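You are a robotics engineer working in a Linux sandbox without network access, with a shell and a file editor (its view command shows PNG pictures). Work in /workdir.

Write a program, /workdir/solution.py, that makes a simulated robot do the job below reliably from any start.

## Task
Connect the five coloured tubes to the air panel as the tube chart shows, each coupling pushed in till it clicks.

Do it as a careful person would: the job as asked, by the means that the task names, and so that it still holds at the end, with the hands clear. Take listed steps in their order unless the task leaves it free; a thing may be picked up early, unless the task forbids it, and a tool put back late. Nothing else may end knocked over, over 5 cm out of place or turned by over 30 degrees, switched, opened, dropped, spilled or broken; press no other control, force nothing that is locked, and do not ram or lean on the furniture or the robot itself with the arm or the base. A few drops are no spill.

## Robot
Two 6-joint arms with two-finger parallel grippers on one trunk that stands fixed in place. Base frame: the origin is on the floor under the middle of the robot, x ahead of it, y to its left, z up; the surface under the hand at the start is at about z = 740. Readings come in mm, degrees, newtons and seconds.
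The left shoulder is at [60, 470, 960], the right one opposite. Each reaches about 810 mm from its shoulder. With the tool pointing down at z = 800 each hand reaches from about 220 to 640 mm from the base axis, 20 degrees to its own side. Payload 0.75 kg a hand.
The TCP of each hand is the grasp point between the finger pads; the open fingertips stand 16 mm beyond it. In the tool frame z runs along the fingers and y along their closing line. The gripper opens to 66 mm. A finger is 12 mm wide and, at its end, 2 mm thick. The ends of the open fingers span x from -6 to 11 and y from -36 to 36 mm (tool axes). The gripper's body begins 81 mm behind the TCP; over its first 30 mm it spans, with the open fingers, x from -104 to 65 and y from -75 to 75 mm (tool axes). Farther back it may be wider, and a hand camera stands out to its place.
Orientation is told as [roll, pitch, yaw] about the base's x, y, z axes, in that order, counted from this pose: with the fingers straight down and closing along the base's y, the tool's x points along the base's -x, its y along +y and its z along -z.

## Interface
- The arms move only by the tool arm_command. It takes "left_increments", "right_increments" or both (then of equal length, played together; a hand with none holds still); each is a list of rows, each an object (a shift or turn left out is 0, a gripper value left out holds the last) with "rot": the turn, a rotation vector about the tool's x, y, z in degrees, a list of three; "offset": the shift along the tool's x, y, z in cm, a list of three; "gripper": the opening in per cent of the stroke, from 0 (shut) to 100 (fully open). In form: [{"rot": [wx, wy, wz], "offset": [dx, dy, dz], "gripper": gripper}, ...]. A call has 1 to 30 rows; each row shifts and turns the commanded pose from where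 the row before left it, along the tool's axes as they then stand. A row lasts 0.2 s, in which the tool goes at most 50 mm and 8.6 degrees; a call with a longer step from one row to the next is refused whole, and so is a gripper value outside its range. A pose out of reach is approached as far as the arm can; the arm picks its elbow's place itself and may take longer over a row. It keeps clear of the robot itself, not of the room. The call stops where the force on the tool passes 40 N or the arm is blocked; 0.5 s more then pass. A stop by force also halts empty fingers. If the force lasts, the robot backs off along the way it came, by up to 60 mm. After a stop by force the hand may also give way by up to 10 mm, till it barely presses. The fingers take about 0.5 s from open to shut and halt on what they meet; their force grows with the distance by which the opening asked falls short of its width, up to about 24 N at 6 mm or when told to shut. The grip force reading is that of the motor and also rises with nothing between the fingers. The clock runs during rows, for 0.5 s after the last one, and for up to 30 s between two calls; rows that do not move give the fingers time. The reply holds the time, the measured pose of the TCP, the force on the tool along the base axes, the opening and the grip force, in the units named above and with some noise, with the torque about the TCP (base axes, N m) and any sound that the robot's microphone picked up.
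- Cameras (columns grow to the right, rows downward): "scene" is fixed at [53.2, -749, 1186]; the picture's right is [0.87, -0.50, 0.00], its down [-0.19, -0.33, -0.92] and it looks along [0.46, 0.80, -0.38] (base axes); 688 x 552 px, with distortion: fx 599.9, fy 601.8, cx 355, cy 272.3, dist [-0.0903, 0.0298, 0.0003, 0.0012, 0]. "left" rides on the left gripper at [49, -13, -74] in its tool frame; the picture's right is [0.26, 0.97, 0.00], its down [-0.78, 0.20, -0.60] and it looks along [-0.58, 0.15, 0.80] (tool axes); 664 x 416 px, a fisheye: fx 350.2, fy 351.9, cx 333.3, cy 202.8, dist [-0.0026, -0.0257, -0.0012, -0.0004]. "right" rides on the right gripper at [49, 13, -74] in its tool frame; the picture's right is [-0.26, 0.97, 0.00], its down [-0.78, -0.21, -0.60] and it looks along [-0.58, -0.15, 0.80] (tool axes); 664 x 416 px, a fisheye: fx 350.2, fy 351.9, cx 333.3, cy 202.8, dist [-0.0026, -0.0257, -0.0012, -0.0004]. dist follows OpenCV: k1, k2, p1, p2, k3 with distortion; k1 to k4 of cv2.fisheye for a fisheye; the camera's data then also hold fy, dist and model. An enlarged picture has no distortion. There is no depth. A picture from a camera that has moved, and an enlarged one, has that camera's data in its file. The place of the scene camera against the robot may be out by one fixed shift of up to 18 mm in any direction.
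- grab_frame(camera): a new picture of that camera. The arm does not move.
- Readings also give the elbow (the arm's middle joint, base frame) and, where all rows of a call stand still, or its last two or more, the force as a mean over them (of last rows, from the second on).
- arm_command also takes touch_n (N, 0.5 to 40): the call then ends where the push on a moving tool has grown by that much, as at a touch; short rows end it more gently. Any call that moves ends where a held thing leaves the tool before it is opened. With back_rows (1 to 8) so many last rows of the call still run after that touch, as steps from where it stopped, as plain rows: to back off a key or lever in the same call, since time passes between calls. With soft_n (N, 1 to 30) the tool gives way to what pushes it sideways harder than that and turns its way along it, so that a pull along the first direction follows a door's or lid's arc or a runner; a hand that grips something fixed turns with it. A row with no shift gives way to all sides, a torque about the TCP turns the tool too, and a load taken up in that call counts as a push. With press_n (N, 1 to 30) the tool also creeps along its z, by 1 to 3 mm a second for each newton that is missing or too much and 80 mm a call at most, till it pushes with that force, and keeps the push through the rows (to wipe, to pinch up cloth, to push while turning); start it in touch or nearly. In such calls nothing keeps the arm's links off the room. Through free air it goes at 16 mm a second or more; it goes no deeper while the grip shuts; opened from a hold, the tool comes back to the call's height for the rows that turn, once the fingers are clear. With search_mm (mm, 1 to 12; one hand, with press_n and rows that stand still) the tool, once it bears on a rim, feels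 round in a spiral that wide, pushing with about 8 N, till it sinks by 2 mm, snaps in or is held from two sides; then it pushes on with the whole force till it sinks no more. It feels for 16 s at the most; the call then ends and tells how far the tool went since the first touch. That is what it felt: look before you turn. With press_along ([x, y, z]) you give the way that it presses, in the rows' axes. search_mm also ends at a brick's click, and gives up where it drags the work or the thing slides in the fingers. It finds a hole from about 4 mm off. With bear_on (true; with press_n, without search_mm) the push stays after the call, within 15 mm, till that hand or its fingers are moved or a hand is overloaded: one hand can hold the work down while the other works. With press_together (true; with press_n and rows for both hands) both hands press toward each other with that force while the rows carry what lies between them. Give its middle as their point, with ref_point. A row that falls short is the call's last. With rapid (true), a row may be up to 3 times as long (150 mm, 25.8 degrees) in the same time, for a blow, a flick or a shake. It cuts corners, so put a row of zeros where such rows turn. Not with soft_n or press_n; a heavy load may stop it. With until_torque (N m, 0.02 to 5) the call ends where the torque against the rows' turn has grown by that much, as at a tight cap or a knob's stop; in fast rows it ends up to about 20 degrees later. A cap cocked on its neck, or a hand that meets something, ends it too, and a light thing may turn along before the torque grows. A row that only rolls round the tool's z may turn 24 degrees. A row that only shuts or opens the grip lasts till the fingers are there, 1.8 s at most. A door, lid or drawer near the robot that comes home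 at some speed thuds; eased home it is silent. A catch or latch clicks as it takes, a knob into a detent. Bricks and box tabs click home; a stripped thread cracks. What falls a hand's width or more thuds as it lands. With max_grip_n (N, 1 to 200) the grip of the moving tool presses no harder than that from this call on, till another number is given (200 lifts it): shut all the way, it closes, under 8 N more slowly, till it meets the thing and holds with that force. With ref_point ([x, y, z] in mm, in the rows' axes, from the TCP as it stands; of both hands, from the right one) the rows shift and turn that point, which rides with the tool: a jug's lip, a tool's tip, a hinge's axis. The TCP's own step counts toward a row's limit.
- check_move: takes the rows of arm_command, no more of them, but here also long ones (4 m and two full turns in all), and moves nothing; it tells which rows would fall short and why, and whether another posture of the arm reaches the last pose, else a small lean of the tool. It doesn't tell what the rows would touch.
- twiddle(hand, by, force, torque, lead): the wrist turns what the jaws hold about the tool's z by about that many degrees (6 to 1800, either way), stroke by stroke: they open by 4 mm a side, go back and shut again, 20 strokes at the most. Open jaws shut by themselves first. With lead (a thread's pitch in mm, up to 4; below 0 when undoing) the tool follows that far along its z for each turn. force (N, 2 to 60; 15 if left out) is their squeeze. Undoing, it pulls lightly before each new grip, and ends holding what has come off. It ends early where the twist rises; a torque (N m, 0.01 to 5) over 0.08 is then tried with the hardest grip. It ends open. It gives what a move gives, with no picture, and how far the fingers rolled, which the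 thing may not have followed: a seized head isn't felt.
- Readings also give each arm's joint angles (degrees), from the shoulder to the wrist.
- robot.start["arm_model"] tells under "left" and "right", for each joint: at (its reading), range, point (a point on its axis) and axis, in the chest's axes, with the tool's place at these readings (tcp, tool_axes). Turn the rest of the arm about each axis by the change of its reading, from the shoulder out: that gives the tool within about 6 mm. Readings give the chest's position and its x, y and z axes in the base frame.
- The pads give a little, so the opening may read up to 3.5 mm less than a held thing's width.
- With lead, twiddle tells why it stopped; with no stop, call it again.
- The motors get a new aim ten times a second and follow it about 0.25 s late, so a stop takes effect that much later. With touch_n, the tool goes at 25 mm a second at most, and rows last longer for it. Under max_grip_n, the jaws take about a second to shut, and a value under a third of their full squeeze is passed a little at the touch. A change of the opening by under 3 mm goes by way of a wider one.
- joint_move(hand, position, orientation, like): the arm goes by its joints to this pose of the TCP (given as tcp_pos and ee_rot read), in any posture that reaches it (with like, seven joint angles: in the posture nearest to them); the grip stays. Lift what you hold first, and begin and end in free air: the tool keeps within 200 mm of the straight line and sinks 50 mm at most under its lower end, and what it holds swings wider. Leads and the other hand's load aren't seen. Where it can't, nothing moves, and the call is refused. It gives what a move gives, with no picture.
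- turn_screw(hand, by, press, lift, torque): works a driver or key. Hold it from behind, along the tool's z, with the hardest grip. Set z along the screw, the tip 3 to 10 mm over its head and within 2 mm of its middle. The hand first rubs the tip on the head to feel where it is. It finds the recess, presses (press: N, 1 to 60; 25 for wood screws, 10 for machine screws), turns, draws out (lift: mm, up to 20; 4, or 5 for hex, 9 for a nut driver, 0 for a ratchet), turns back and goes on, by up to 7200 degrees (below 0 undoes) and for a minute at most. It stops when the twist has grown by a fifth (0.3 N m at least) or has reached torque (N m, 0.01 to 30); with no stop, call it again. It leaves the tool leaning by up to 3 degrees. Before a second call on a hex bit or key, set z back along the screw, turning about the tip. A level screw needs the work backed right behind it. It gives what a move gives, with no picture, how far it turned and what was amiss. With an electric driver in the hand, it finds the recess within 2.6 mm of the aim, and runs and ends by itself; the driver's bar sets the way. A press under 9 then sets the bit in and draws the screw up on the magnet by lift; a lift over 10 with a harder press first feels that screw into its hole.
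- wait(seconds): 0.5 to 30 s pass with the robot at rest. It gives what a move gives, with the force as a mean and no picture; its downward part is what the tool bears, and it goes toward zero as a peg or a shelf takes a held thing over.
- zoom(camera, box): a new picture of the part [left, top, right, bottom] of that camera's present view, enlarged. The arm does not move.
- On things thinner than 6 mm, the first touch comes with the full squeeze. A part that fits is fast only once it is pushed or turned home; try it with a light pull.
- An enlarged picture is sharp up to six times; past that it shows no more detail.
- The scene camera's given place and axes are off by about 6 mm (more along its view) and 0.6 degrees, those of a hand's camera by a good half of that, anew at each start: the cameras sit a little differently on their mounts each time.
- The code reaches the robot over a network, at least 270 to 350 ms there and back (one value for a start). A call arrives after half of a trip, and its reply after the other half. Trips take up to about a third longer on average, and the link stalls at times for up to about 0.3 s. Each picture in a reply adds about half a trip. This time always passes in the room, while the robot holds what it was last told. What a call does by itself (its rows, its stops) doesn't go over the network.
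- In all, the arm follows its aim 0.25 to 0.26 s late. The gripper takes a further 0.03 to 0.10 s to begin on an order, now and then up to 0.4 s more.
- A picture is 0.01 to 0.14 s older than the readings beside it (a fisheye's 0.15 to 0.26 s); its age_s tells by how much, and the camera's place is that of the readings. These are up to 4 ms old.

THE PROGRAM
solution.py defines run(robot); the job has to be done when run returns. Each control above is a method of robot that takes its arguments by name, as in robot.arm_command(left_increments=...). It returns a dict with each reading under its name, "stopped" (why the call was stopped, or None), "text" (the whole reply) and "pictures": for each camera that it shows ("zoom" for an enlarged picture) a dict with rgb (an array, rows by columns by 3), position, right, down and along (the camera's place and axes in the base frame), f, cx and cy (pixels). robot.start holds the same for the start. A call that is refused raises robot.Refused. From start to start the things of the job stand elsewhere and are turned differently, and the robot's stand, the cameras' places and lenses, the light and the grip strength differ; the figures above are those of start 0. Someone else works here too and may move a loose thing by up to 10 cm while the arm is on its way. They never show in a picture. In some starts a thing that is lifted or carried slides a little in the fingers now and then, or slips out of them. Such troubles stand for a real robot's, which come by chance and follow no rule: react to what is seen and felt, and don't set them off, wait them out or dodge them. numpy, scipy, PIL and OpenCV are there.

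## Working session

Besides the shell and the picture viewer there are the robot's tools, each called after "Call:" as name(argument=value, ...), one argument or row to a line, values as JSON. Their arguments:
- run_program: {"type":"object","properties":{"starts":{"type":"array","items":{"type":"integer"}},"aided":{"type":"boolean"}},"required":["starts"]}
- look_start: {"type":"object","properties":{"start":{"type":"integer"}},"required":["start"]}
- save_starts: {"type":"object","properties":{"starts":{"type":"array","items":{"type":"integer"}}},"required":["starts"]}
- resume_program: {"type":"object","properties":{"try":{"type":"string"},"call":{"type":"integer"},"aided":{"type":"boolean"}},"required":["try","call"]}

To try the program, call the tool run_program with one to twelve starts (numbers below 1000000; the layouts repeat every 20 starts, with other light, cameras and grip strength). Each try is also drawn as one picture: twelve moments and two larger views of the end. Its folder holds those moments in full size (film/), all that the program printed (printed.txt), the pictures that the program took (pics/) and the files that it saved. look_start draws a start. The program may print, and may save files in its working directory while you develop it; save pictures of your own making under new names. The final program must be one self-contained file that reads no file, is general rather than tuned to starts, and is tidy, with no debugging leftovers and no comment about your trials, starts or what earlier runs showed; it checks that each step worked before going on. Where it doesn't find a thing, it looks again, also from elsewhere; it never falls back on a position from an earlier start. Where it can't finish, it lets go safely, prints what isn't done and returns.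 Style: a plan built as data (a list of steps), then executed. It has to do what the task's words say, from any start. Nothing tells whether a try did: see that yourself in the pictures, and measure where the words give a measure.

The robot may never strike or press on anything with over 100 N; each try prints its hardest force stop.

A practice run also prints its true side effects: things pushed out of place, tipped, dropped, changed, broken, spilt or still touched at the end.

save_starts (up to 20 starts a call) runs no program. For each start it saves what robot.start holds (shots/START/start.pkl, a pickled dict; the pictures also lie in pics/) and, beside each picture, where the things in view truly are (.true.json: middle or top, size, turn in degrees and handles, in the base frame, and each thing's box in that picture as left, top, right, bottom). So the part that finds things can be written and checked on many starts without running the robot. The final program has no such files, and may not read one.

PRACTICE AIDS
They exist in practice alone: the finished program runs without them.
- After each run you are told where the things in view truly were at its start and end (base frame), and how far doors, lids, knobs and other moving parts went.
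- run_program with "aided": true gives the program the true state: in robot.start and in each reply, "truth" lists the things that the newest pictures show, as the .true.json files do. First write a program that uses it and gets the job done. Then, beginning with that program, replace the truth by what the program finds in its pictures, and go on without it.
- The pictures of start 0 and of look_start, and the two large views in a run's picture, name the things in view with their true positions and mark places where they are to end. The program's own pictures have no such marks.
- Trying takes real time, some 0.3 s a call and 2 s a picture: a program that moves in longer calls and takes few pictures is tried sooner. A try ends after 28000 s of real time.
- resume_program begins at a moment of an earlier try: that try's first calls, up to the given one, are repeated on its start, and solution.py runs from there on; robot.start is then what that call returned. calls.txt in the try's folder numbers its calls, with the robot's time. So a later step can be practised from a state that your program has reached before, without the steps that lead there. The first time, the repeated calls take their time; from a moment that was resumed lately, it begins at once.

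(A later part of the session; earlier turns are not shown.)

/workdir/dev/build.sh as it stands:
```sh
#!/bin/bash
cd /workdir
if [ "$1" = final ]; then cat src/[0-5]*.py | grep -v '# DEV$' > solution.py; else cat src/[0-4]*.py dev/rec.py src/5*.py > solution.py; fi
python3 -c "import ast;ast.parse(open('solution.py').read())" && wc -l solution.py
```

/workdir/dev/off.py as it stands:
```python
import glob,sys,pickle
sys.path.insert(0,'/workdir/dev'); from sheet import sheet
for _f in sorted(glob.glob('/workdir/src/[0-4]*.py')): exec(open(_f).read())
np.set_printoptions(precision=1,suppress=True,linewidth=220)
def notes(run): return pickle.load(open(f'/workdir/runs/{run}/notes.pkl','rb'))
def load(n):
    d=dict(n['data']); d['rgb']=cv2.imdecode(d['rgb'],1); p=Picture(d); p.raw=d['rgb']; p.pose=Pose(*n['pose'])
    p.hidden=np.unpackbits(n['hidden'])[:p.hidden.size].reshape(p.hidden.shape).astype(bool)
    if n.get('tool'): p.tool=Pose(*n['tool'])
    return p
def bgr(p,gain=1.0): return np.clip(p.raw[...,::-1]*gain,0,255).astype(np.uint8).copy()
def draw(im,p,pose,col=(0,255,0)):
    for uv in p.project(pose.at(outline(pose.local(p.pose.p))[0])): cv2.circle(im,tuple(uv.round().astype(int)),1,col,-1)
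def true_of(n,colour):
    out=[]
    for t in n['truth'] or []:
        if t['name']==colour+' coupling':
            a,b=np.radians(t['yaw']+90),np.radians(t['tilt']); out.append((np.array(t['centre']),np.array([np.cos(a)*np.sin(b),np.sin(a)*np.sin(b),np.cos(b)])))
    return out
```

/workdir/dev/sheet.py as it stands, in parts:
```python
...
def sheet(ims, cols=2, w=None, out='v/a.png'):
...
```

```bash
cd /workdir; cat src/50_job.py
```

```text
# ---------------------------------------------------------------- choosing postures

PLUG, SHIFT, TUG = "plug", "shift", "tug"
Move = namedtuple("Move", "cost kind arm end port lean")


def ports_of(colour):
    return sorted(PORTS.index(name) for name in CHART[colour])


class Bench:
    """What stands fixed on the table, and the postures that the hands can take among it."""

    LEANS, LOOSE_LEANS = range(12, 37, 4), range(-16, 37, 6)
    GRIP_AT = -3.5

    def __init__(self, arms, panel):
        self.arms, self.panel, self.seated = arms, panel, set()
        across = np.linspace(-PANEL_HALF, PANEL_HALF, 60)
        self.casing = np.vstack([lattice([0], across, np.linspace(8, PANEL_HEIGHT, 6)),
                                 lattice([25], across, [PANEL_HEIGHT]), lattice([50, 75, PANEL_DEPTH], across, [92]),
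                                 lattice(np.arange(10, PANEL_DEPTH, 10), across[[0, -1]], np.linspace(8, PANEL_HEIGHT, 6))])

    def at_port(self, port, depth=SEATED):
        """The pose of a coupling in line with the port, its nose that deep in it."""
        return self.panel @ Pose(port_place(port) + X * (depth - TIP), np.eye(3))

    def cost(self, arm, tool, opening):
        """How awkward that pose of the hand is; infinite if it is out of reach or would collide."""
        cost = arm.chain.strain(tool)
        if cost == np.inf or tool.R[2, 2] > -0.7 or (self.panel.R[:, 0] @ tool.R[:, 0]) > 0.3:
            return np.inf
        hand = self.panel.inverse() @ tool
        hard, soft = intrusion(hand.local(self.casing), opening).max(), -np.inf
        for port in self.seated:
            depths = intrusion(hand.local(port_place(port) - np.arange(4, 80, 8)[:, None] * X), opening)
            hard, soft = max(hard, depths[:4].max() + BODY_RADIUS - 2), max(soft, depths[4:].max() + 3)
        return np.inf if hard > 0 else cost + 2 * ramp(hard, -4, 0) + 3 * ramp(soft, 0, 16)

    def grasp(self, arm, frame, lean, at=GRIP_AT):
        """The best pose in which to close on the frame's x axis, with that lean: (cost, pose)."""
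        choices = []
        tips = lattice(FINGER[0, 1:3], (-NARROW / 2, NARROW / 2), FINGER[:1, 0])
        for roll in (0, -5, 5, -10, 10):
            R = frame.R @ tool_axes(lean, roll)
            tool = Pose(frame.at(X * at) - R @ PAD, R)
            sunk = max(0, TABLE_Z + 0.7 - tool.at(tips)[:, 2].min())
            tool = tool.shifted(R[:, 2] * sunk / min(R[2, 2], -0.1))
            choices.append((self.cost(arm, tool, NARROW) + (roll / 7) ** 2, tool))
            if choices[0][0] < 0.5:
                break
        return min(choices, key=lambda choice: choice[0])

    def hold(self, arm, frame, held, rolls):
        """The best roll about the coupling's axis for holding it at the frame: (cost, the frame so rolled)."""
        choices = []
        for roll in rolls:
            rolled = frame @ Pose(np.zeros(3), turn(X * math.radians(roll)))
            tool = rolled @ held.inverse()
            cost = self.cost(arm, tool, 2 * BODY_RADIUS) + arm.chain.strain(tool.shifted(-40 * frame.R[:, 0]))
            choices.append((cost + (roll / 22) ** 2, rolled))
        return min(choices, key=lambda choice: choice[0])

    def nominal(self, lean):
        """How a coupling is meant to sit in the fingers."""
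        axis = X @ tool_axes(lean)
        return in_fingers(PAD + 2 * Z - self.GRIP_AT * axis, axis)

    def plugging(self, arm, port):
        """The cost of each lean with which that arm can plug into the port."""
        costs = {lean: self.hold(arm, self.at_port(port), self.nominal(lean), range(-30, 31, 6))[0] for lean in self.LEANS}
        return {lean: cost + ((lean - 24) / 12) ** 2 for lean, cost in costs.items() if cost < np.inf}

    def loose_grasps(self, arm, frame):
        """Grasps that only serve to move a thing, from either side: (cost, pose)."""
        sides = (frame, frame @ Pose(np.zeros(3), turn(Z * math.pi)))
        grasps = [(self.grasp(arm, side, lean), lean) for side in sides for lean in self.LOOSE_LEANS]
        return sorted(((cost + ((lean - 18) / 20) ** 2, tool) for (cost, tool), lean in grasps), key=lambda grasp: grasp[0])

    def handover(self, arm, held, port, tether):
        """Where that arm is to lay a coupling down so that it can next be plugged into the port."""
        takers = [(taker, self.plugging(taker, port)) for taker in self.arms]
        best = (np.inf, None)
        for y, yaw in lattice(np.arange(-300, 301, 15), np.radians([-20, 0, 20])):
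            frame = self.panel @ along([-105, y, BODY_RADIUS + 2], level(yaw))
            if tether is None or abs(y - port_place(tether)[1]) < 200:
                cost, rolled = self.hold(arm, frame.shifted(8 * Z), held, range(-16, 17, 8))
                cost += abs(y - port_place(port)[1]) / 400 + abs(yaw)
                if cost < best[0]:
                    cost += min([self.grasp(taker, frame, lean)[0] + plug for taker, plugs in takers
                                 for lean, plug in plugs.items() if abs(frame.p[1] + 90 * taker.side) > 0], default=np.inf)
                    best = min(best, (cost, rolled), key=lambda choice: choice[0])
        if best[1] is None:
            raise Setback("no place to lay the coupling down")
        return best[1]


# ---------------------------------------------------------------- the job

class Job:
    """The steps of the job, with what is known so far about the panel and the tubes."""

    # Views of the panel for calibration: y toward the arm's own side, distance, lean, roll, yaw.
    PANEL_VIEWS = [(90, 200, 10, 0, 0), (200, 110, 5, -15, 10), (150, 125, 30, 5, 30),
                   (60, 100, 28, 22, -5), (10, 170, 20, 5, 30), (170, 150, 15, 15, -30)]
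    # Views of the table: distance from the panel, y, height, lean.
    TABLE_VIEWS = [(190, y, 1030, 0) for y in (350, 110, -110, -350)]
    MORE_VIEWS = ([(120, y, 920, 8) for y in (450, 310, 170, 40, -40, -170, -310, -450)]
                  + [(260, y, 1000, -5) for y in (480, 230, 0, -230, -480)])
    ATTEMPTS = 12

    def __init__(self, robot):
        self.robot = robot
        self.arms = [Arm(robot, hand) for hand in SIDES]
        self.calibration = self.bench = None
        self.ends = {colour: [] for colour in CHART}
        self.last_seen = {colour: 0.0 for colour in CHART}
        self.troubles = []
        self.holding = None

    def use(self, arm):
        """Get the other arm out of this one's way."""
        for other in self.arms:
            if other is not arm:
                other.park()
        return arm

    def nearer_arm(self, y):
        working = [arm for arm in self.arms if not arm.parked and y * arm.side > -30]
        return self.use(working[0] if working else max(self.arms, key=lambda arm: y * arm.side))

    def open_ports(self, colour):
        return [port for port in ports_of(colour) if not self.bench or port not in self.bench.seated]

    # ------------------------------------------------ finding the panel

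    def overviews(self):
        yield Picture(self.robot.start["pictures"]["scene"])
        for arm in self.arms:
            arm.park()
        yield Picture(self.robot.grab_frame(camera="scene")["pictures"]["scene"])
        for x, arm in product((330.0, 250.0, 410.0), self.arms):
            self.use(arm).over(Pose(np.array([x, arm.side * 60, 1050]), tool_axes(5)), CLEAR_Z, STROKE)
            yield arm.look()

    def view_panel(self, arm, panel, y, distance, lean, roll, yaw):
        """A picture of the panel's front, taken between the open fingers."""
        across = np.clip(arm.side * y - panel.p[1], -190, 190)
        for _ in range(30):
            R = panel.R @ turn(Z * math.radians(-arm.side * yaw)) @ tool_axes(lean, -arm.side * roll)
            tool = Pose(panel.at([0, across, PORT_HEIGHT]) + distance * R @ unit(arm.mount.p), R)
            if arm.chain.strain(tool) < np.inf:
                break
            if np.linalg.norm(tool.p - arm.chain.hand * R[:, 2] - arm.chain.shoulder) > 500:
                across += 10 * arm.side
            else:
                lean = max(0, lean - 3)
        self.use(arm).go(tool, opening=STROKE)
        return arm.look()

    def first_fix(self, arm, panel):
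        """An arm's first fix on the panel. The modules' borders tell which port is which."""
        picture = self.view_panel(arm, panel, *self.PANEL_VIEWS[0])
        start, fixes = picture.pose, []
        for shift in lattice((0, -20, 20), PORT_PITCH * np.array([0, -0.5, 0.5, -1, 1]), [0]):
            picture.pose = start.shifted(panel.R @ shift)
            fixes.append(fix_on_panel(picture, panel, picture.tool.p + panel.R @ shift, 12, 3, 22))
        dbg("first", [f and (round(f.pose.p[1] - start.p[1]), *f[3:]) for f in fixes])  # DEV
        note("cal", picture, panel=tuple(panel), width=arm.width)  # DEV
        fixes = [fix for fix in fixes if fix and fix.marks > 150 and fix.borders > 5]
        return picture, max(fixes, key=lambda fix: fix.borders + fix.marks / 20, default=None)

    def find_panel(self):
        for overview in self.overviews():
            score, panel = spot_panel(overview)
            dbg("panel", score, panel.p)  # DEV
            if score > 10:
                arm = self.nearer_arm(panel.p[1])
                picture, fix = self.first_fix(arm, panel)
                if fix:
                    panel = panel.shifted((picture.tool.p - fix.pivot) * [0.5, 0.5, 0])
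                    self.calibration = Calibration(self.arms, panel)
                    return
        raise Setback("the panel was not found")

    def calibrate(self, hand):
        """Learn how far that arm and its camera are from their readings."""
        arm, calibration = self.arms[list(SIDES).index(hand)], self.calibration
        picture, fix = self.first_fix(arm, calibration.panel)
        views, good = self.PANEL_VIEWS[1:] + [(y + 40, 140, *angles) for y, _, *angles in self.PANEL_VIEWS], 0
        for view in views:
            if fix and fix.marks > 100:
                good += calibration.add(arm, picture.q, fix)
                dbg(hand, fix.pivot - picture.tool.p, fix[3:], good)  # DEV
            if good >= len(self.PANEL_VIEWS):
                break
            picture = self.view_panel(arm, calibration.panel, *view)
            fix = fix_on_panel(picture, calibration.panel, picture.tool.p, *((5, 2, 12) if good else (12, 3, 26)))
        dbg(np.degrees(arm.errors[:8]), arm.errors[8:11], calibration.panel.p, math.degrees(heading(calibration.panel.R[:, 0])))  # DEV
        if good < 3:
            raise Setback(f"the {hand} camera could not make out the panel")
        self.bench = Bench(self.arms, calibration.panel)

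    # ------------------------------------------------ finding the tubes

    def notice(self, picture, colours):
        """Bring what is known of these tubes' loose ends up to date with the picture."""
        around = lattice((-25, 0, 25), (-25, 0, 25), [0])

        def covered(end):
            points = end.place + around
            return in_plain_view(picture, points).all() and np.isfinite(sample(picture.colours["dark"], picture.project(points))).all()

        def is_seated(end, colour):
            sight = unit(end.place - picture.pose.p)
            places = [self.bench.at_port(port).at(-X * back) for port in self.bench.seated & set(ports_of(colour)) for back in (0, 15)]
            return any(np.linalg.norm(np.cross(place - end.place, sight)) < 9 for place in places)

        for colour in colours:
            found = [end for end in spot_couplings(picture, colour, self.bench.panel) if end.score > 0.5 and not is_seated(end, colour)]
            self.ends[colour] = distinct(found + [end for end in self.ends[colour] if not covered(end)])
            dbg_ends(self, colour, found)  # DEV
        note("notice", picture, colours=list(colours), ends={c: [tuple(e) for e in self.ends[c]] for c in colours}, panel=tuple(self.bench.panel))  # DEV

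    def view_table(self, view, colours):
        back, y, z, lean = view
        arm = self.nearer_arm(y)
        arm.over(Pose(np.array([self.bench.panel.p[0] - back, y, z]), tool_axes(lean)), CLEAR_Z, STROKE)
        self.notice(arm.look(), colours)

    def survey(self):
        for view in self.TABLE_VIEWS[::-1]:
            self.view_table(view, CHART)
        for colour, ends in self.ends.items():
            self.last_seen[colour] = float(np.mean([end.place[1] for end in ends[:2]] or 0))

    def find_ends(self, colour):
        """The tube's loose ends: looked for where it was last seen, then farther afield."""
        count, y = len(self.open_ports(colour)), self.last_seen[colour]
        self.ends[colour] = []
        others = sorted(self.TABLE_VIEWS + self.MORE_VIEWS, key=lambda view: abs(view[1] - y))
        for number, view in enumerate([(185, y, 1000, 0)] + others):
            self.view_table(view, [colour])
            ends = [end for end in self.ends[colour] if self.trouble("sight", end.place) < 2][:count]
            if (len(ends) == count and ends[-1].score > (0.68 if number < 2 else 0.5)) or (ends and number >= 5):
                break
        if not ends:
            raise Setback("no loose end was found")
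        self.last_seen[colour] = float(np.mean([end.place[1] for end in ends]))
        return ends

    def order(self):
        """The order in which the fewest loose ends get covered by tubes that are already connected."""
        def covers(first, second):
            left, right = (port_place(port)[1] for port in ports_of(first))
            places = [self.bench.panel.local(end.place) for end in self.ends[second][:2]]
            return sum(right - 30 < y < left + 30 and x > -200 for x, y, _ in places)

        return min(permutations(CHART), key=lambda order: sum(covers(a, b) for k, a in enumerate(order) for b in order[k + 1:]))

    # ------------------------------------------------ choosing the next move

    def trouble(self, kind, place):
        return sum(kind == other and np.linalg.norm((place - where)[:2]) < 15 for other, where in self.troubles)

    def choose(self, colour, ends):
        """The cheapest move that gets one of the ends plugged in, or nearer to that."""
        ports = self.open_ports(colour)
        left = np.cross(Z, sum(end.axis for end in ends))
        ends = sorted(ends, key=lambda end: -(end.place - 60 * end.axis) @ left)
        moves = []
        for end, port in zip(ends, ports) if len(ends) == len(ports) else product(ends, ports):
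            frame = along(end.place, end.axis)
            doubt = 3 * self.trouble("sight", end.place) + 4 * max(0, 0.85 - end.score)
            failed = doubt + 4 * self.trouble("grasp", end.place)
            for arm in self.arms:
                for lean, cost in self.bench.plugging(arm, port).items():
                    moves.append(Move(failed + cost + self.bench.grasp(arm, frame, lean)[0], PLUG, arm, end, port, lean))
                far = abs(end.place[1] - self.bench.at_port(port).p[1]) / 200
< truncated lines 281-282 >
...ms, key=lambda arm: arm.side * end.place[1])
            cost = 12 + doubt + 4 * self.trouble(TUG, end.place) - 6 * min(1, self.trouble("grasp", end.place))
            moves.append(Move(cost, TUG, arm, end, port, None))
        return min(moves, key=lambda move: move.cost)

    def connect(self, colour):
        for _ in range(self.ATTEMPTS):
            if not self.open_ports(colour):
                return
            try:
                move = self.choose(colour, self.find_ends(colour))
                dbg("MOVE", colour, move.kind, move.arm.hand, move.end.place, "port", move.port, "lean", move.lean, "cost", move.cost)  # DEV
                self.use(move.arm)
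                {PLUG: self.plug, SHIFT: self.shift, TUG: self.tug}[move.kind](colour, move)
            except Setback as setback:
                print(f"{colour} tube: {setback}")
                dbg("SETBACK", colour, setback)  # DEV
                self.let_go()

    # ------------------------------------------------ picking up and laying down

    def grasps(self, move, frame, offsets=(0,)):
        """The grasps of the coupling at the frame that suit the move, the best first: (cost, pose)."""
        if move.kind == SHIFT:
            grasps = self.bench.loose_grasps(move.arm, frame)[:8]
        else:
            grasps = []
            for (lean, plug), offset in product(self.bench.plugging(move.arm, move.port).items(), offsets):
                cost, tool = self.bench.grasp(move.arm, frame, lean, Bench.GRIP_AT + offset)
                grasps.append((cost + plug + abs(offset) / 5, tool))
        grasps = sorted((grasp for grasp in grasps if grasp[0] < np.inf), key=lambda grasp: grasp[0])
        if not grasps:
            self.troubles.append(("grasp", frame.p))
            raise Setback("the hand has no room at the coupling")
        return grasps

    def examine(self, colour, move):
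        """Look at the coupling from two sides. Gives its pose and the pictures."""
        arm, end = move.arm, move.end
        tool = self.grasps(move, along(end.place, end.axis))[0][1]
        aside = 60 * np.sign(tool.local(arm.chain.shoulder)[1])
        arm.over(Pose(tool.at([8, aside, -120]), tool.R), CLEAR_Z - 20, STROKE)
        first = arm.look(end.place, 190)
        self.ends[colour] = []
        self.notice(first, [colour])
        near = [seen for seen in self.ends[colour] if np.linalg.norm(seen.place - end.place) < 45 and seen.axis @ end.axis > 0.7]
        if near:
            end = min(near, key=lambda seen: np.linalg.norm(seen.place - end.place) - 40 * seen.score)
            tool = self.grasps(move, along(end.place, end.axis))[0][1]
            rise = max(0.0, move.end.place[2] - end.place[2], 0.7 * np.linalg.norm(move.end.place - end.place) - 5)
            arm.go(arm.chain.within_reach(Pose(tool.at([22, 0, -68 - rise]), tool.R)))
            second = arm.look(end.place, 120)
            frame, share = triangulate(first, second, colour, end)
            score = min(match(picture, colour, frame) for picture in (first, second))
            note("examine", second, colour=colour, frame=tuple(frame), end=tuple(end), panel=tuple(self.bench.panel))  # DEV
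            dbg("  examined", self.bench.panel.local(frame.p), "err", *dbg_err(self, colour, frame), "share", share, "score", score)  # DEV
            if share > 0.4 and score > 0.45:
                return along(frame.p, frame.R[:, 0]), (first, second)
        self.troubles.append(("sight", move.end.place))
        raise Setback("the coupling is not where it seemed to be")

    def close_on(self, arm, tool, narrowest, widest):
        """Go down to the pose and shut the fingers; they must then hold something of that width."""
        down = tool.R[:, 2]
        arm.go(arm.chain.within_reach(tool.shifted(-48 * down)), opening=NARROW)
        arm.go(tool.shifted(-19 * down), step=10)
        arm.go(tool, step=6)
        short = (tool.p - arm.pose.p) @ down
        dbg("  down", tool.local(arm.pose.p), arm.force)  # DEV
        if short > 1.5:
            arm.nudge(np.r_[(1 - short) * down, 0, 0, 0])
        arm.grip(0)
        dbg("  width", arm.width)  # DEV
        if not narrowest < arm.width < widest:
            raise Setback("the fingers did not close on the right thing")
        self.holding = arm

    def pick(self, colour, move):
        """Grip the move's coupling by its body. Gives its pose in the fingers."""
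        frame, pictures = self.examine(colour, move)
        own = [(frame.at(X * s), 10 if abs(s + 1) < 14 else 6) for s in np.arange(-46, 12, 2.0)]
        views = [(picture, clutter(picture, colour, own)) for picture in pictures]
        grasps = [(cost, crowding(views, tool, NARROW), tool) for cost, tool in self.grasps(move, frame, (0, -4, 3))]
        _, crowd, tool = min(grasps, key=lambda grasp: grasp[0] + grasp[1] / 60)
        dbg("  crowd", crowd, "of", round(min(g[1] for g in grasps)), round(max(g[1] for g in grasps)), "cost", _)  # DEV
        failed = self.trouble("grasp", frame.p)
        self.troubles.append(("grasp", frame.p))
        if crowd > 300 * (1 + failed):
            raise Setback("another tube is in the fingers' way")
        self.close_on(move.arm, tool, 12.5, 17.5)
        self.troubles.pop()
        pose = move.arm.pose
        return in_fingers(pose.local(frame.p), frame.R[:, 0] @ pose.R)

    def carry(self, arm, colour, target):
        """Bring the hand to the target. A tube with both ends loose is lifted clear of all the others."""
        arm.back_off(45)
        if len(self.open_ports(colour)) == 1:
            arm.over(target, TETHERED_Z)
        else:
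            x, y, _ = self.bench.panel.local(arm.pose.p)
            top = self.bench.panel.at([np.clip(x, -120, -70), y, HANGING_Z - TABLE_Z])
            arm.go(arm.chain.within_reach(Pose(top, arm.pose.R)))
            arm.over(target, arm.pose.p[2] if arm.pose.p[2] > HANGING_Z else HANGING_Z)
        if arm.width < 12:
            self.holding = None
            raise Setback("the coupling slipped out of the fingers")

    def release(self, arm):
        self.holding = None
        arm.grip(NARROW + 2)
        arm.back_off(55)

    def let_go(self):
        """Lay down whatever is held, and lift the hands off the table."""
        for _, arm in product(range(2), self.arms):
            try:
                if self.holding is arm and arm.width > 2:
                    x, y, z = self.bench.panel.local(arm.pose.p)
                    for height in (z, 24):
                        arm.go(arm.chain.within_reach(Pose(self.bench.panel.at([min(x, -90), y, height]), arm.pose.R)), step=12)
                if arm.width < NARROW + 5 or arm.pose.p[2] < TETHERED_Z - 35:
                    self.release(arm)
                    arm.grip(STROKE)
            except Setback:
                self.holding = None

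    def shift(self, colour, move):
        """Lay the coupling down where one of the hands can take it to its port."""
        arm, held = move.arm, self.pick(colour, move)
        tether = next(iter(self.bench.seated & set(ports_of(colour))), None)
        held = in_fingers(held.p, held.R[:, 0])
        place = self.bench.handover(arm, held, move.port, tether)
        dbg("  lay at", self.bench.panel.local(place.p), place.p)  # DEV
        self.last_seen[colour] = float(place.p[1])
        self.carry(arm, colour, place.shifted(35 * Z + 25 * self.bench.panel.R[:, 0]) @ held.inverse())
        arm.go(place @ held.inverse(), step=10)
        self.release(arm)

    def tug(self, colour, move):
        """Draw a hemmed-in coupling out by its tube."""
        arm, end = move.arm, move.end
        self.troubles.append((TUG, end.place))
        behind = end.place - 70 * end.axis
        arm.over(Pose(np.array([behind[0] - 20, behind[1], 900]), DOWN), CLEAR_Z, STROKE)
        picture = arm.look()
        path = trace_tube(picture, colour, end)
        views = [(picture, clutter(picture, colour, [(point, 6.5) for point in np.linspace(path[:-1], path[1:], 2).reshape(-1, 3)]))]
        on_tube = np.nan_to_num(sample(picture.colours[colour], picture.project(path)))
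        choices = []
        for k in range(6, len(path) - 2, 2):
            if on_tube[k - 1:k + 2].min() > 0.5:
                cost, tool = self.bench.loose_grasps(arm, along(path[k], unit(path[k - 2] - path[k + 2])))[0]
                choices.append((cost + crowding(views, tool, NARROW) / 150 + abs(k - 10) / 6, k, tool))
        cost, k, tool = min(choices, key=lambda choice: choice[0], default=(np.inf, 0, None))
        note("tug", picture, colour=colour, path=path, k=k)  # DEV
        if cost == np.inf:
            raise Setback("the tube offers no hold")
        arm.over(tool.shifted(-60 * tool.R[:, 2]), TETHERED_Z)
        self.close_on(arm, tool.shifted(-Z), 1.5, 9)
        way = unit(unit(path[k] - path[0]) - 0.5 * self.bench.panel.R[:, 0])
        arm.go(*(arm.chain.within_reach(tool.shifted(by)) for by in (25 * Z, 20 * Z + 65 * way, 8 * Z + 65 * way)), step=12)
        self.release(arm)

    # ------------------------------------------------ plugging in

    def plug(self, colour, move):
        """Take the coupling to its port and push it in till it clicks."""
        arm, port, held = move.arm, move.port, self.pick(colour, move)
        rolls = range(-30, 31, 3)
        inward = self.bench.panel.R[:, 0]
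        seat = self.bench.hold(arm, self.bench.at_port(port), held, rolls)[1]
        self.last_seen[colour] = float(np.mean([self.bench.at_port(other).p[1] for other in ports_of(colour) if other != port]))
        self.carry(arm, colour, seat.shifted(-55 * inward) @ held.inverse())
        for side, up in ((0, 0), (0, 0), (0, 1.3), (0, -1.3), (1.3, 0), (-1.3, 0)):
            held, seat = self.line_up(arm, colour, port, held, seat, rolls)
            seat = seat.shifted(self.bench.panel.R @ [0, side, up])
            if self.push(arm, held, seat):
                self.bench.seated.add(port)
                dbg_seated(self, arm, colour, port, held)  # DEV
                self.release(arm)
                print(f"{colour} tube: clicked into {PORTS[port]}")
                return
        raise Setback(f"the coupling would not go into {PORTS[port]}")

    def line_up(self, arm, colour, port, held, seat, rolls):
        """Hold the coupling before its port and measure both in one picture. Gives held and the seat anew."""
        panel, inward = self.bench.panel, self.bench.panel.R[:, 0]
        for _ in range(3):
            arm.go(seat.shifted(-(SEATED + 22) * inward) @ held.inverse(), step=10)
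            picture = arm.look((arm.pose @ held).at(X * 8), 90)
            before, (held, share) = held, find_held(picture, colour, held)
            note("held", picture, colour=colour, held=tuple(before), new=tuple(held), panel=tuple(panel), port=port)  # DEV
            dbg("  held", held.p, "moved", held.p - before.p, math.degrees(before.angle_to(held)), "err", *dbg_err(self, colour, picture.tool @ held), "share", share)  # DEV
            if share < 0.4:
                raise Setback("the coupling is not seen in the fingers")
            mouth = panel.at(port_place(port))
            fix = fix_on_panel(picture, panel, mouth, 1.5, 0.3)
            shift = mouth - fix.pivot if fix and fix.rings >= 12 else np.zeros(3)
            cost, seat = self.bench.hold(arm, self.bench.at_port(port), held, rolls)
            dbg("  port", shift, fix and fix[3:], "cost", cost)  # DEV
            if cost == np.inf:
                raise Setback("the coupling has slid too far in the fingers")
            seat = seat.shifted(shift)
            if arm.pose.angle_to(seat @ held.inverse()) < 0.1 and np.linalg.norm(held.p - before.p) < 5:
                break
        return held, seat

    def push(self, arm, held, seat):
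        """Push along the port's axis, in steps that keep the soft arm on it. True if it clicked and holds."""
        inward = seat.R[:, 0]

        def tool_at(depth):
            return seat.shifted((depth - SEATED) * inward) @ held.inverse()

        def depth():
            return SEATED + ((arm.pose @ held).p - seat.p) @ inward

        arm.go(tool_at(-13), tool_at(-6), step=4)
        friction = -arm.force @ inward
        arm.go(tool_at(-2), step=4)
        give, clicked, load = arm.give(inward), False, 0.0
        for _ in range(30):
            goal = tool_at(depth())
            amiss = np.r_[goal.p - arm.pose.p, 0.5 * turn_of(goal.R @ arm.pose.R.T)]
            resists = depth() > 2 or load > 2
            heard = arm.nudge(0.8 * amiss + np.r_[1.2 * inward, 0, 0, 0] + 1.2 * resists * give)
            clicked, load = "snap" in heard or "click" in heard, -arm.force @ inward - friction
            PUSH.append(f"{depth():.1f}/{load:.0f}({(arm.pose.p - tool_at(depth()).p)[1]:.1f},{(arm.pose.p - tool_at(depth()).p)[2]:.1f})")  # DEV
            if clicked or load > 22 or depth() > SEATED + 5 or (load > 7.5 and depth() < 3.5):
                break
        dbg("  push", clicked, " ".join(PUSH)); PUSH.clear()  # DEV
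        reached = depth()
        arm.relax()
        if reached > SEATED - 4:
            arm.nudge(-7 * give)
            holds = depth() > reached - 2.5
            dbg("  pull", depth() - reached, -arm.force @ inward)  # DEV
            arm.relax()
            if holds and (clicked or self.withstands(arm, depth, give)):
                return True
        arm.go(tool_at(-8), step=3)
        return False

    @staticmethod
    def withstands(arm, depth, give):
        """Whether a coupling whose click was not heard stays in under a firmer pull."""
        start = depth()
        for _ in range(4):
            arm.nudge(-3.5 * give)
            if depth() < start - 2.5:
                break
        holds = depth() >= start - 2.5
        arm.relax()
        return holds

    # ------------------------------------------------ the end

    def inspect(self):
        """Look at every port; one that does not show its coupling counts as open again."""
        for colour in CHART:
            pass

    def withdraw(self):
        self.let_go()
        for arm in self.arms:
            arm.park()


def run(robot):
    robot = Recorder(robot)  # DEV
    job = Job(robot)
    preparation = [(job.find_panel,), (job.calibrate, "left"), (job.calibrate, "right"), (job.survey,)]
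    try:
        for step, *arguments in preparation:
            step(*arguments)
        connections = [(job.connect, colour) for colour in job.order()]
        dbg("ORDER", job.order())  # DEV
        for step, *arguments in connections + [(job.inspect,)] + connections:
            step(*arguments)
    except (Setback, robot.Refused) as setback:
        print(f"Giving up: {setback}")
    finally:  # DEV
        finish(job)  # DEV
    job.withdraw()
    missing = [f"{colour} tube to {PORTS[port]}" for colour in CHART for port in job.open_ports(colour)]
    print("Not done: " + ", ".join(missing) if missing else "All five tubes are connected.")
```

```bash
cd /workdir; sed -n 272,288p src/50_job.py; ls runs/013_start0 runs/013_start0/film; cat dev/sheet.py; dev/build.sh final
```

```text
        moves = []
        for end, port in zip(ends, ports) if len(ends) == len(ports) else product(ends, ports):
            frame = along(end.place, end.axis)
            doubt = 3 * self.trouble("sight", end.place) + 4 * max(0, 0.85 - end.score)
            failed = doubt + 4 * self.trouble("grasp", end.place)
            for arm in self.arms:
                for lean, cost in self.bench.plugging(arm, port).items():
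                    moves.append(Move(failed + cost + self.bench.grasp(arm, frame, lean)[0], PLUG, arm, end, port, lean))
                far = abs(end.place[1] - self.bench.at_port(port).p[1]) / 200
                moves.append(Move(failed + 6 + far + self.bench.loose_grasps(arm, frame)[0][0], SHIFT, arm, end, port, None))
            arm = max(self.arms, key=lambda arm: arm.side * end.place[1])
            cost = 12 + doubt + 4 * self.trouble(TUG, end.place) - 6 * min(1, self.trouble("grasp", end.place))
            moves.append(Move(cost, TUG, arm, end, port, None))
        return min(moves, key=lambda move: move.cost)

    def connect(self, colour):
        for _ in range(self.ATTEMPTS):
runs/013_start0:
calls.txt
dbg.txt
film
film.png
notes.pkl
panel.pkl
pics
printed.txt
solution.py

runs/013_start0/film:
00_0s.png
01_27s.png
02_74s.png
03_98s.png
04_139s.png
05_172s.png
06_238s.png
07_295s.png
08_408s.png
09_502s.png
10_651s.png
11_697s.png
import sys, cv2, numpy as np, glob
def sheet(ims, cols=2, w=None, out='v/a.png'):
    if w: ims=[cv2.resize(i,(w,round(i.shape[0]*w/i.shape[1])),interpolation=cv2.INTER_AREA) for i in ims]
    W=max(i.shape[1] for i in ims); rows=[]
    for k in range(0,len(ims),cols):
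        row=ims[k:k+cols]; H=max(i.shape[0] for i in row)
        row=[cv2.copyMakeBorder(i,0,H-i.shape[0],0,W-i.shape[1],cv2.BORDER_CONSTANT) for i in row]
        while len(row)<cols: row.append(np.zeros((H,W,3),np.uint8))
        rows.append(np.hstack(row))
    cv2.imwrite(out,np.vstack(rows))
if __name__=='__main__':
    cols,w=int(sys.argv[1]),int(sys.argv[2])
    ims=[]
    for f in sys.argv[3:]:
        i=cv2.imread(f); cv2.putText(i,f.split('/')[-1][:-4],(5,20),0,0.6,(0,255,255),2); ims.append(i)
    sheet(ims,cols,w or None)
1399 solution.py
```

View /workdir/runs/013_start0/film.png

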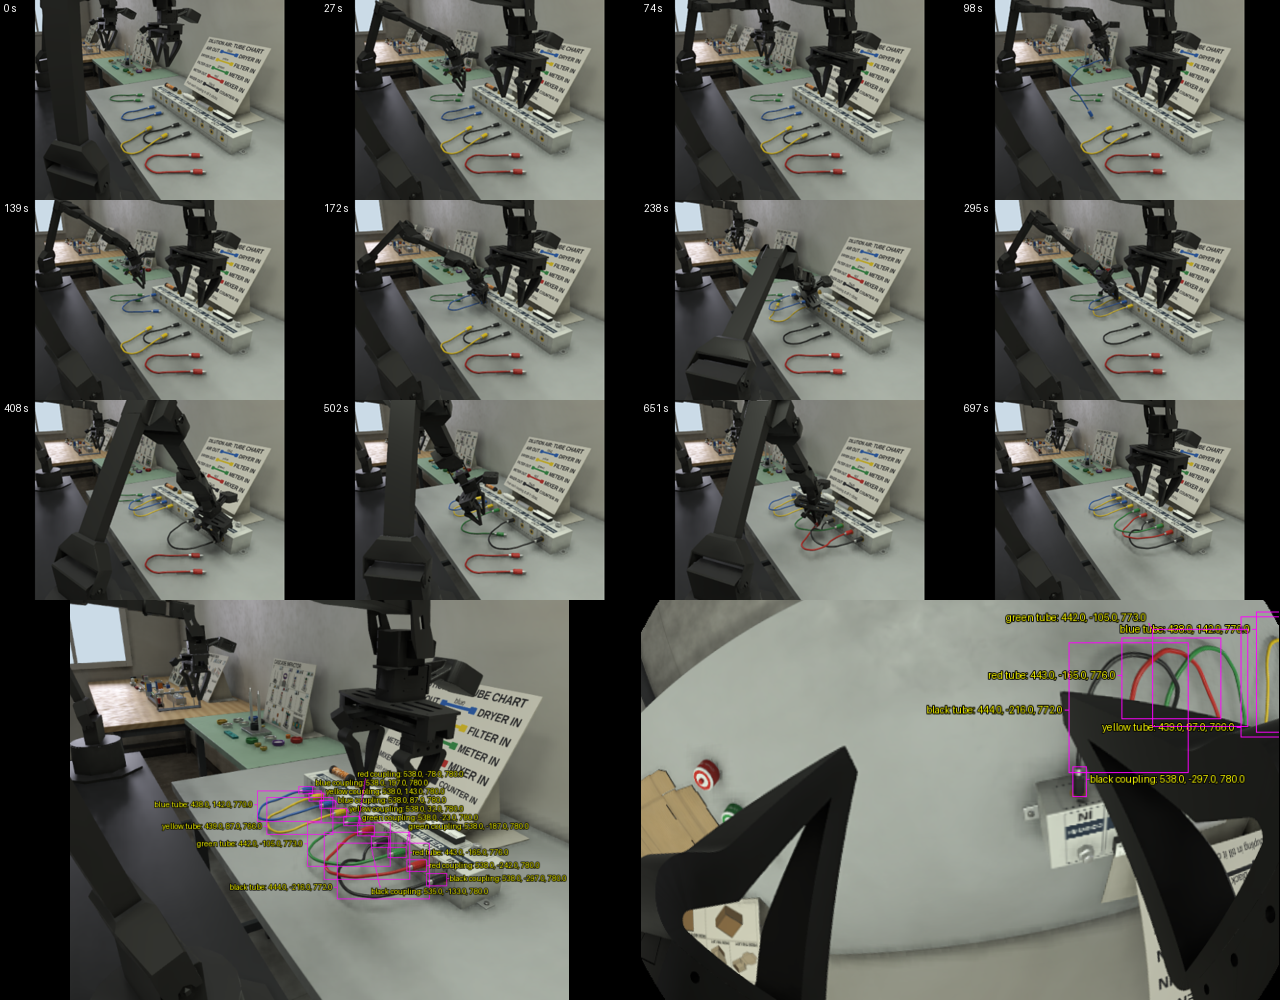

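```bash
cd /workdir; cat > dev/t20.py <<'E'
exec(open('dev/off.py').read())
N=notes('013_start0')
for n in N:
    t=[np.round(c,1).tolist() for c,d in true_of(n,'black') if c[0]>520 and c[2]>770]
    print(n['n'],n['tag'],n.get('colour',''),t)
E
python3 dev/t20.py | tail -32; grep -E "MOVE|push|pull|SETBACK|down|width" runs/013_start0/dbg.txt | cut -c1-330 | tail -34
```

```text
171 held yellow []
197 notice  []
199 notice  []
201 examine black []
212 held black []
236 notice  [[538.0, -132.0, 780.0]]
238 notice  [[538.0, -132.0, 780.0]]
240 examine black [[538.0, -132.0, 780.0]]
251 held black [[538.0, -133.0, 780.0]]
277 notice  [[538.0, -133.0, 780.0], [538.0, -297.0, 780.0]]
279 notice  [[538.0, -133.0, 780.0], [538.0, -297.0, 780.0]]
281 examine green [[538.0, -133.0, 780.0], [538.0, -297.0, 780.0]]
291 held green [[538.0, -133.0, 780.0], [538.0, -297.0, 780.0]]
319 notice  [[538.0, -133.0, 780.0], [538.0, -297.0, 780.0]]
321 notice  [[538.0, -133.0, 780.0], [538.0, -297.0, 780.0]]
323 notice  [[538.0, -133.0, 780.0], [538.0, -297.0, 780.0]]
325 notice  [[538.0, -133.0, 780.0], [538.0, -297.0, 780.0]]
327 examine green [[538.0, -133.0, 780.0], [538.0, -297.0, 780.0]]
338 held green [[536.0, -136.0, 780.0], [538.0, -297.0, 780.0]]
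340 held green [[536.0, -136.0, 780.0], [538.0, -297.0, 780.0]]
342 held green [[535.0, -134.0, 780.0], [538.0, -297.0, 780.0]]
372 notice  [[535.0, -133.0, 780.0], [538.0, -297.0, 780.0]]
374 notice  [[535.0, -133.0, 780.0], [538.0, -297.0, 780.0]]
376 examine red [[535.0, -133.0, 780.0], [538.0, -297.0, 780.0]]
379 notice  [[535.0, -133.0, 780.0], [538.0, -297.0, 780.0]]
381 notice  [[535.0, -133.0, 780.0], [538.0, -297.0, 780.0]]
383 examine red [[535.0, -133.0, 780.0], [538.0, -297.0, 780.0]]
394 held red [[535.0, -133.0, 780.0], [538.0, -297.0, 780.0]]
418 notice  [[535.0, -133.0, 780.0], [538.0, -297.0, 780.0]]
420 notice  [[535.0, -133.0, 780.0], [538.0, -297.0, 780.0]]
422 examine red [[535.0, -133.0, 780.0], [538.0, -297.0, 780.0]]
433 held red [[535.0, -133.0, 780.0], [538.0, -297.0, 780.0]]
[188]   push True -0.9/-0(1.5,-0.4) 0.3/0(0.2,1.0) 1.4/0(-0.5,0.1) 2.1/1(-0.5,-0.4) 3.2/1(-0.3,0.1) 4.6/4(-0.1,-0.1) 5.2/4(0.1,-0.4) 6.7/3(-0.3,-0.4) 7.5/6(-0.3,-0.3) 8.1/7(-0.3,-0.1) 9.5/12(-0.4,-0.2) 10.0/13(-0.3,-0.2) 12.4/11(-0.2,-0.1) 13.8/13(-0.4,-0.5)
[190]   pull -0.02 -3.99
[197] MOVE black plug right [499.5 -89.4 746.4] port 6 lean 24 cost 0.00
[204]   down [-0.1  1.3 -2.2] [-6.1 -4.9  4.7]
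[206]   width 14.80
[228]   push True -1.3/1(-0.5,0.5) 0.5/1(1.0,-0.1) 2.2/0(-1.4,-0.5) 3.4/3(-0.3,-0.7) 4.1/3(-0.0,-0.5) 5.4/6(0.2,-0.2) 7.6/2(-0.1,-0.5) 7.9/8(-0.2,-0.5) 8.5/10(-0.1,-0.6) 9.1/10(0.2,-0.6) 9.6/13(0.4,-0.5) 10.2/14(0.6,-0.4) 13.6/10(0.3,-0.4)
[230]   pull 0.12 -3.51
[236] MOVE black plug right [ 488.9 -258.4  746.3] port 9 lean 24 cost 0.09
[243]   down [ 0.5  0.2 -2.7] [-9.5 -3.5  8. ]
[245]   width 14.80
[268]   push True -1.0/0(-1.0,0.2) 1.2/2(1.0,0.3) 2.1/1(0.7,-0.6) 2.9/1(0.2,-0.5) 3.7/3(0.1,-0.6) 4.7/4(0.1,-0.5) 5.6/5(0.0,-0.4) 6.7/5(0.2,-0.5) 7.9/6(0.1,-0.6) 8.6/9(0.3,-0.4) 9.1/11(0.3,-0.4) 9.2/12(0.3,-0.3) 11.3/12(0.3,-0.6) 12.9/11(0.7,-0.4)
[270]   pull 0.34 -5.10
[277] MOVE green plug left [516.8 305.7 744.6] port 4 lean 24 cost 2.05
[284]   down [-0.7  0.3 -0.1] [-3.7  0.   1.5]
[285]   width 14.80
[310]   push True -1.2/0(-0.7,0.3) 0.9/-0(0.7,-0.0) 1.9/0(-0.4,0.6) 1.6/0(-0.5,-0.8) 2.9/-1(-0.3,-0.2) 3.6/-3(-0.0,-0.9) 4.4/3(-0.1,-1.0) 5.3/2(0.1,-0.8) 7.3/5(-0.1,-1.1) 8.2/3(-0.2,-1.0) 9.0/8(0.0,-1.0) 9.9/12(-0.7,-1.1) 10.4/12(-0.7,-1.1) 10.9/11(-0.5,-1.0) 12.6/11(-0.7,-0.9) 14.7/14(-0.4,-1.3)
[312]   pull 0.26 -2.57
[323] MOVE green plug right [ 472.5 -161.7  746.2] port 7 lean 24 cost 2.39
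[330]   down [ 2.3  5.4 -5.8] [-4.  -0.8  6.5]
[332]   width 15.20
[364]   push True -0.3/1(-0.4,0.3) 1.0/1(0.2,0.3) 2.6/-3(0.1,0.1) 3.2/2(0.2,-0.3) 3.8/3(0.6,-0.2) 5.5/3(1.2,0.1) 6.3/5(1.5,0.8) 7.2/2(1.6,0.9) 8.3/6(1.3,0.7) 9.3/8(1.8,-0.2) 9.6/11(1.9,-0.0) 10.2/10(1.7,0.1) 10.6/15(1.9,-0.1) 11.3/16(1.8,-0.2) 11.8/12(2.2,-0.3) 12.2/16(2.4,-0.4) 12.5/15(2.6,-0.3) 14.6/19(2.3,-0.7) 15.6/19(2.1,-0
[366]   pull -0.33 -2.71
[372] MOVE red plug right [ 442.7 -297.8  746.5] port 5 lean 24 cost 0.00
[376] SETBACK red another tube is in the fingers' way
[379] MOVE red plug right [ 398.8 -365.1  746.3] port 8 lean 24 cost 0.12
[386]   down [-0.4  1.8 -1.6] [-2.2 -0.1  4.1]
[388]   width 14.40
[410]   push True -1.2/1(-0.1,0.2) 1.1/1(1.0,-0.4) 2.4/-0(0.2,0.3) 3.3/2(0.2,-0.0) 3.7/3(0.1,-0.0) 4.8/3(0.0,0.1) 7.1/4(0.2,0.2) 8.6/6(0.2,0.1) 8.8/10(0.2,0.1) 9.5/12(0.8,-0.0) 11.8/7(0.6,0.0) 12.2/11(0.5,-0.1) 14.1/12(0.5,-0.2)
[412]   pull -0.19 -0.91
[418] MOVE red plug right [ 491.2 -125.8  748. ] port 5 lean 20 cost 3.16
[425]   down [-4.1  5.  -5.5] [-9.6 -5.9 12.8]
[427]   width 14.40
[451]   push True -1.0/-1(0.2,-0.2) -0.6/0(0.0,0.1) 0.4/-1(0.6,0.6) 2.4/-0(0.3,0.3) 2.7/1(0.3,0.2) 4.3/3(0.3,0.2) 5.7/-1(0.5,0.1) 7.0/3(0.3,0.2) 8.1/6(0.5,0.1) 8.4/6(0.6,0.2) 9.6/10(0.8,-0.1) 10.1/11(0.8,-0.3) 11.5/12(0.9,-0.3) 12.3/10(0.8,-0.4) 15.9/13(0.7,-0.5)
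[453]   pull -0.59 -3.91
```

```bash
cd /workdir; cat > dev/t20.py <<'E'
exec(open('dev/off.py').read())
N=notes('013_start0')
ims=[]
for n in N:
    if n['n'] in (325,327,338,340,342,372):
        p=load(n); im=bgr(p,1.3); cv2.putText(im,str(n['n'])+n['tag'],(5,30),0,1,(0,255,255),2); ims.append(im)
sheet(ims,3,520)
E
python3 dev/t20.py; sed -n '/^\[323\]/,/^\[372\]/p' runs/013_start0/dbg.txt | cut -c1-250; sed -n 328,345p runs/013_start0/calls.txt | cut -c1-300
```

```text
[323]     see green [ -81. -108.    6.] -39d s0.65 e4
[323] MOVE green plug right [ 472.5 -161.7  746.2] port 7 lean 24 cost 2.39
[325]     see green [ -72. -111.    2.] -40d s0.72 e14
[327]   examined [ -77.8 -109.1    8. ] err [ 4.4 -4.8 -0. ] 2 pitch -2 head -40 share 0.48 score 0.66
[327]   crowd 0.00 of 0 0 cost 2.03
[330]   down [ 2.3  5.4 -5.8] [-4.  -0.8  6.5]
[332]   width 15.20
[338]   held [-7.4  0.4 13.6] moved [-8.6  0.4 -3.8] 7.80 err [-0.4 -4.1 -0. ] 31 pitch 7 head 3 share 0.47
[338]   port [0. 0. 0.] (15, 9, 0) cost 0.00
[340]   held [-13.2   0.5  15.9] moved [-5.7  0.1  2.4] 19.00 err [ 5.3 -4.3 -0.1] 36 pitch 18 head 5 share 0.79
[340]   port [0.9 0.1 1.3] (25, 17, 0) cost 0.00
[342]   held [-14.9   0.2  17.6] moved [-1.8 -0.3  1.7] 3.67 err [ 6.  -3.8 -2.2] 2 pitch 3 head -3 share 0.78
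[342]   port [0. 0. 0.] (20, 2, 0) cost 0.02
[364]    TEXT ['heard: snap']
[364]   push True -0.3/1(-0.4,0.3) 1.0/1(0.2,0.3) 2.6/-3(0.1,0.1) 3.2/2(0.2,-0.3) 3.8/3(0.6,-0.2) 5.5/3(1.2,0.1) 6.3/5(1.5,0.8) 7.2/2(1.6,0.9) 8.3/6(1.3,0.7) 9.3/8(1.8,-0.2) 9.6/11(1.9,-0.0) 10.2/10(1.7,0.1) 10.6/15(1.9,-0.1) 11.3/16(1.8,-0.2) 11.8/1
[366]   pull -0.33 -2.71
[372]     see red [-153. -312.    7.] -33d s0.98 e4; [-110. -244.    7.] -34d s0.96 e4
328 506.2 s arm_command
329 507.7 s arm_command
330 509.4 s arm_command
331 510.7 s arm_command
332 511.9 s arm_command
333 513.6 s arm_command
334 514.8 s arm_command
335 517.5 s arm_command
336 518.8 s arm_command
337 520.3 s arm_command
338 520.7 s zoom
339 522.4 s arm_command
340 522.8 s zoom
341 524.8 s arm_command
342 525.2 s zoom
343 527.1 s arm_command
344 528.4 s arm_command
345 529.8 s arm_command
```

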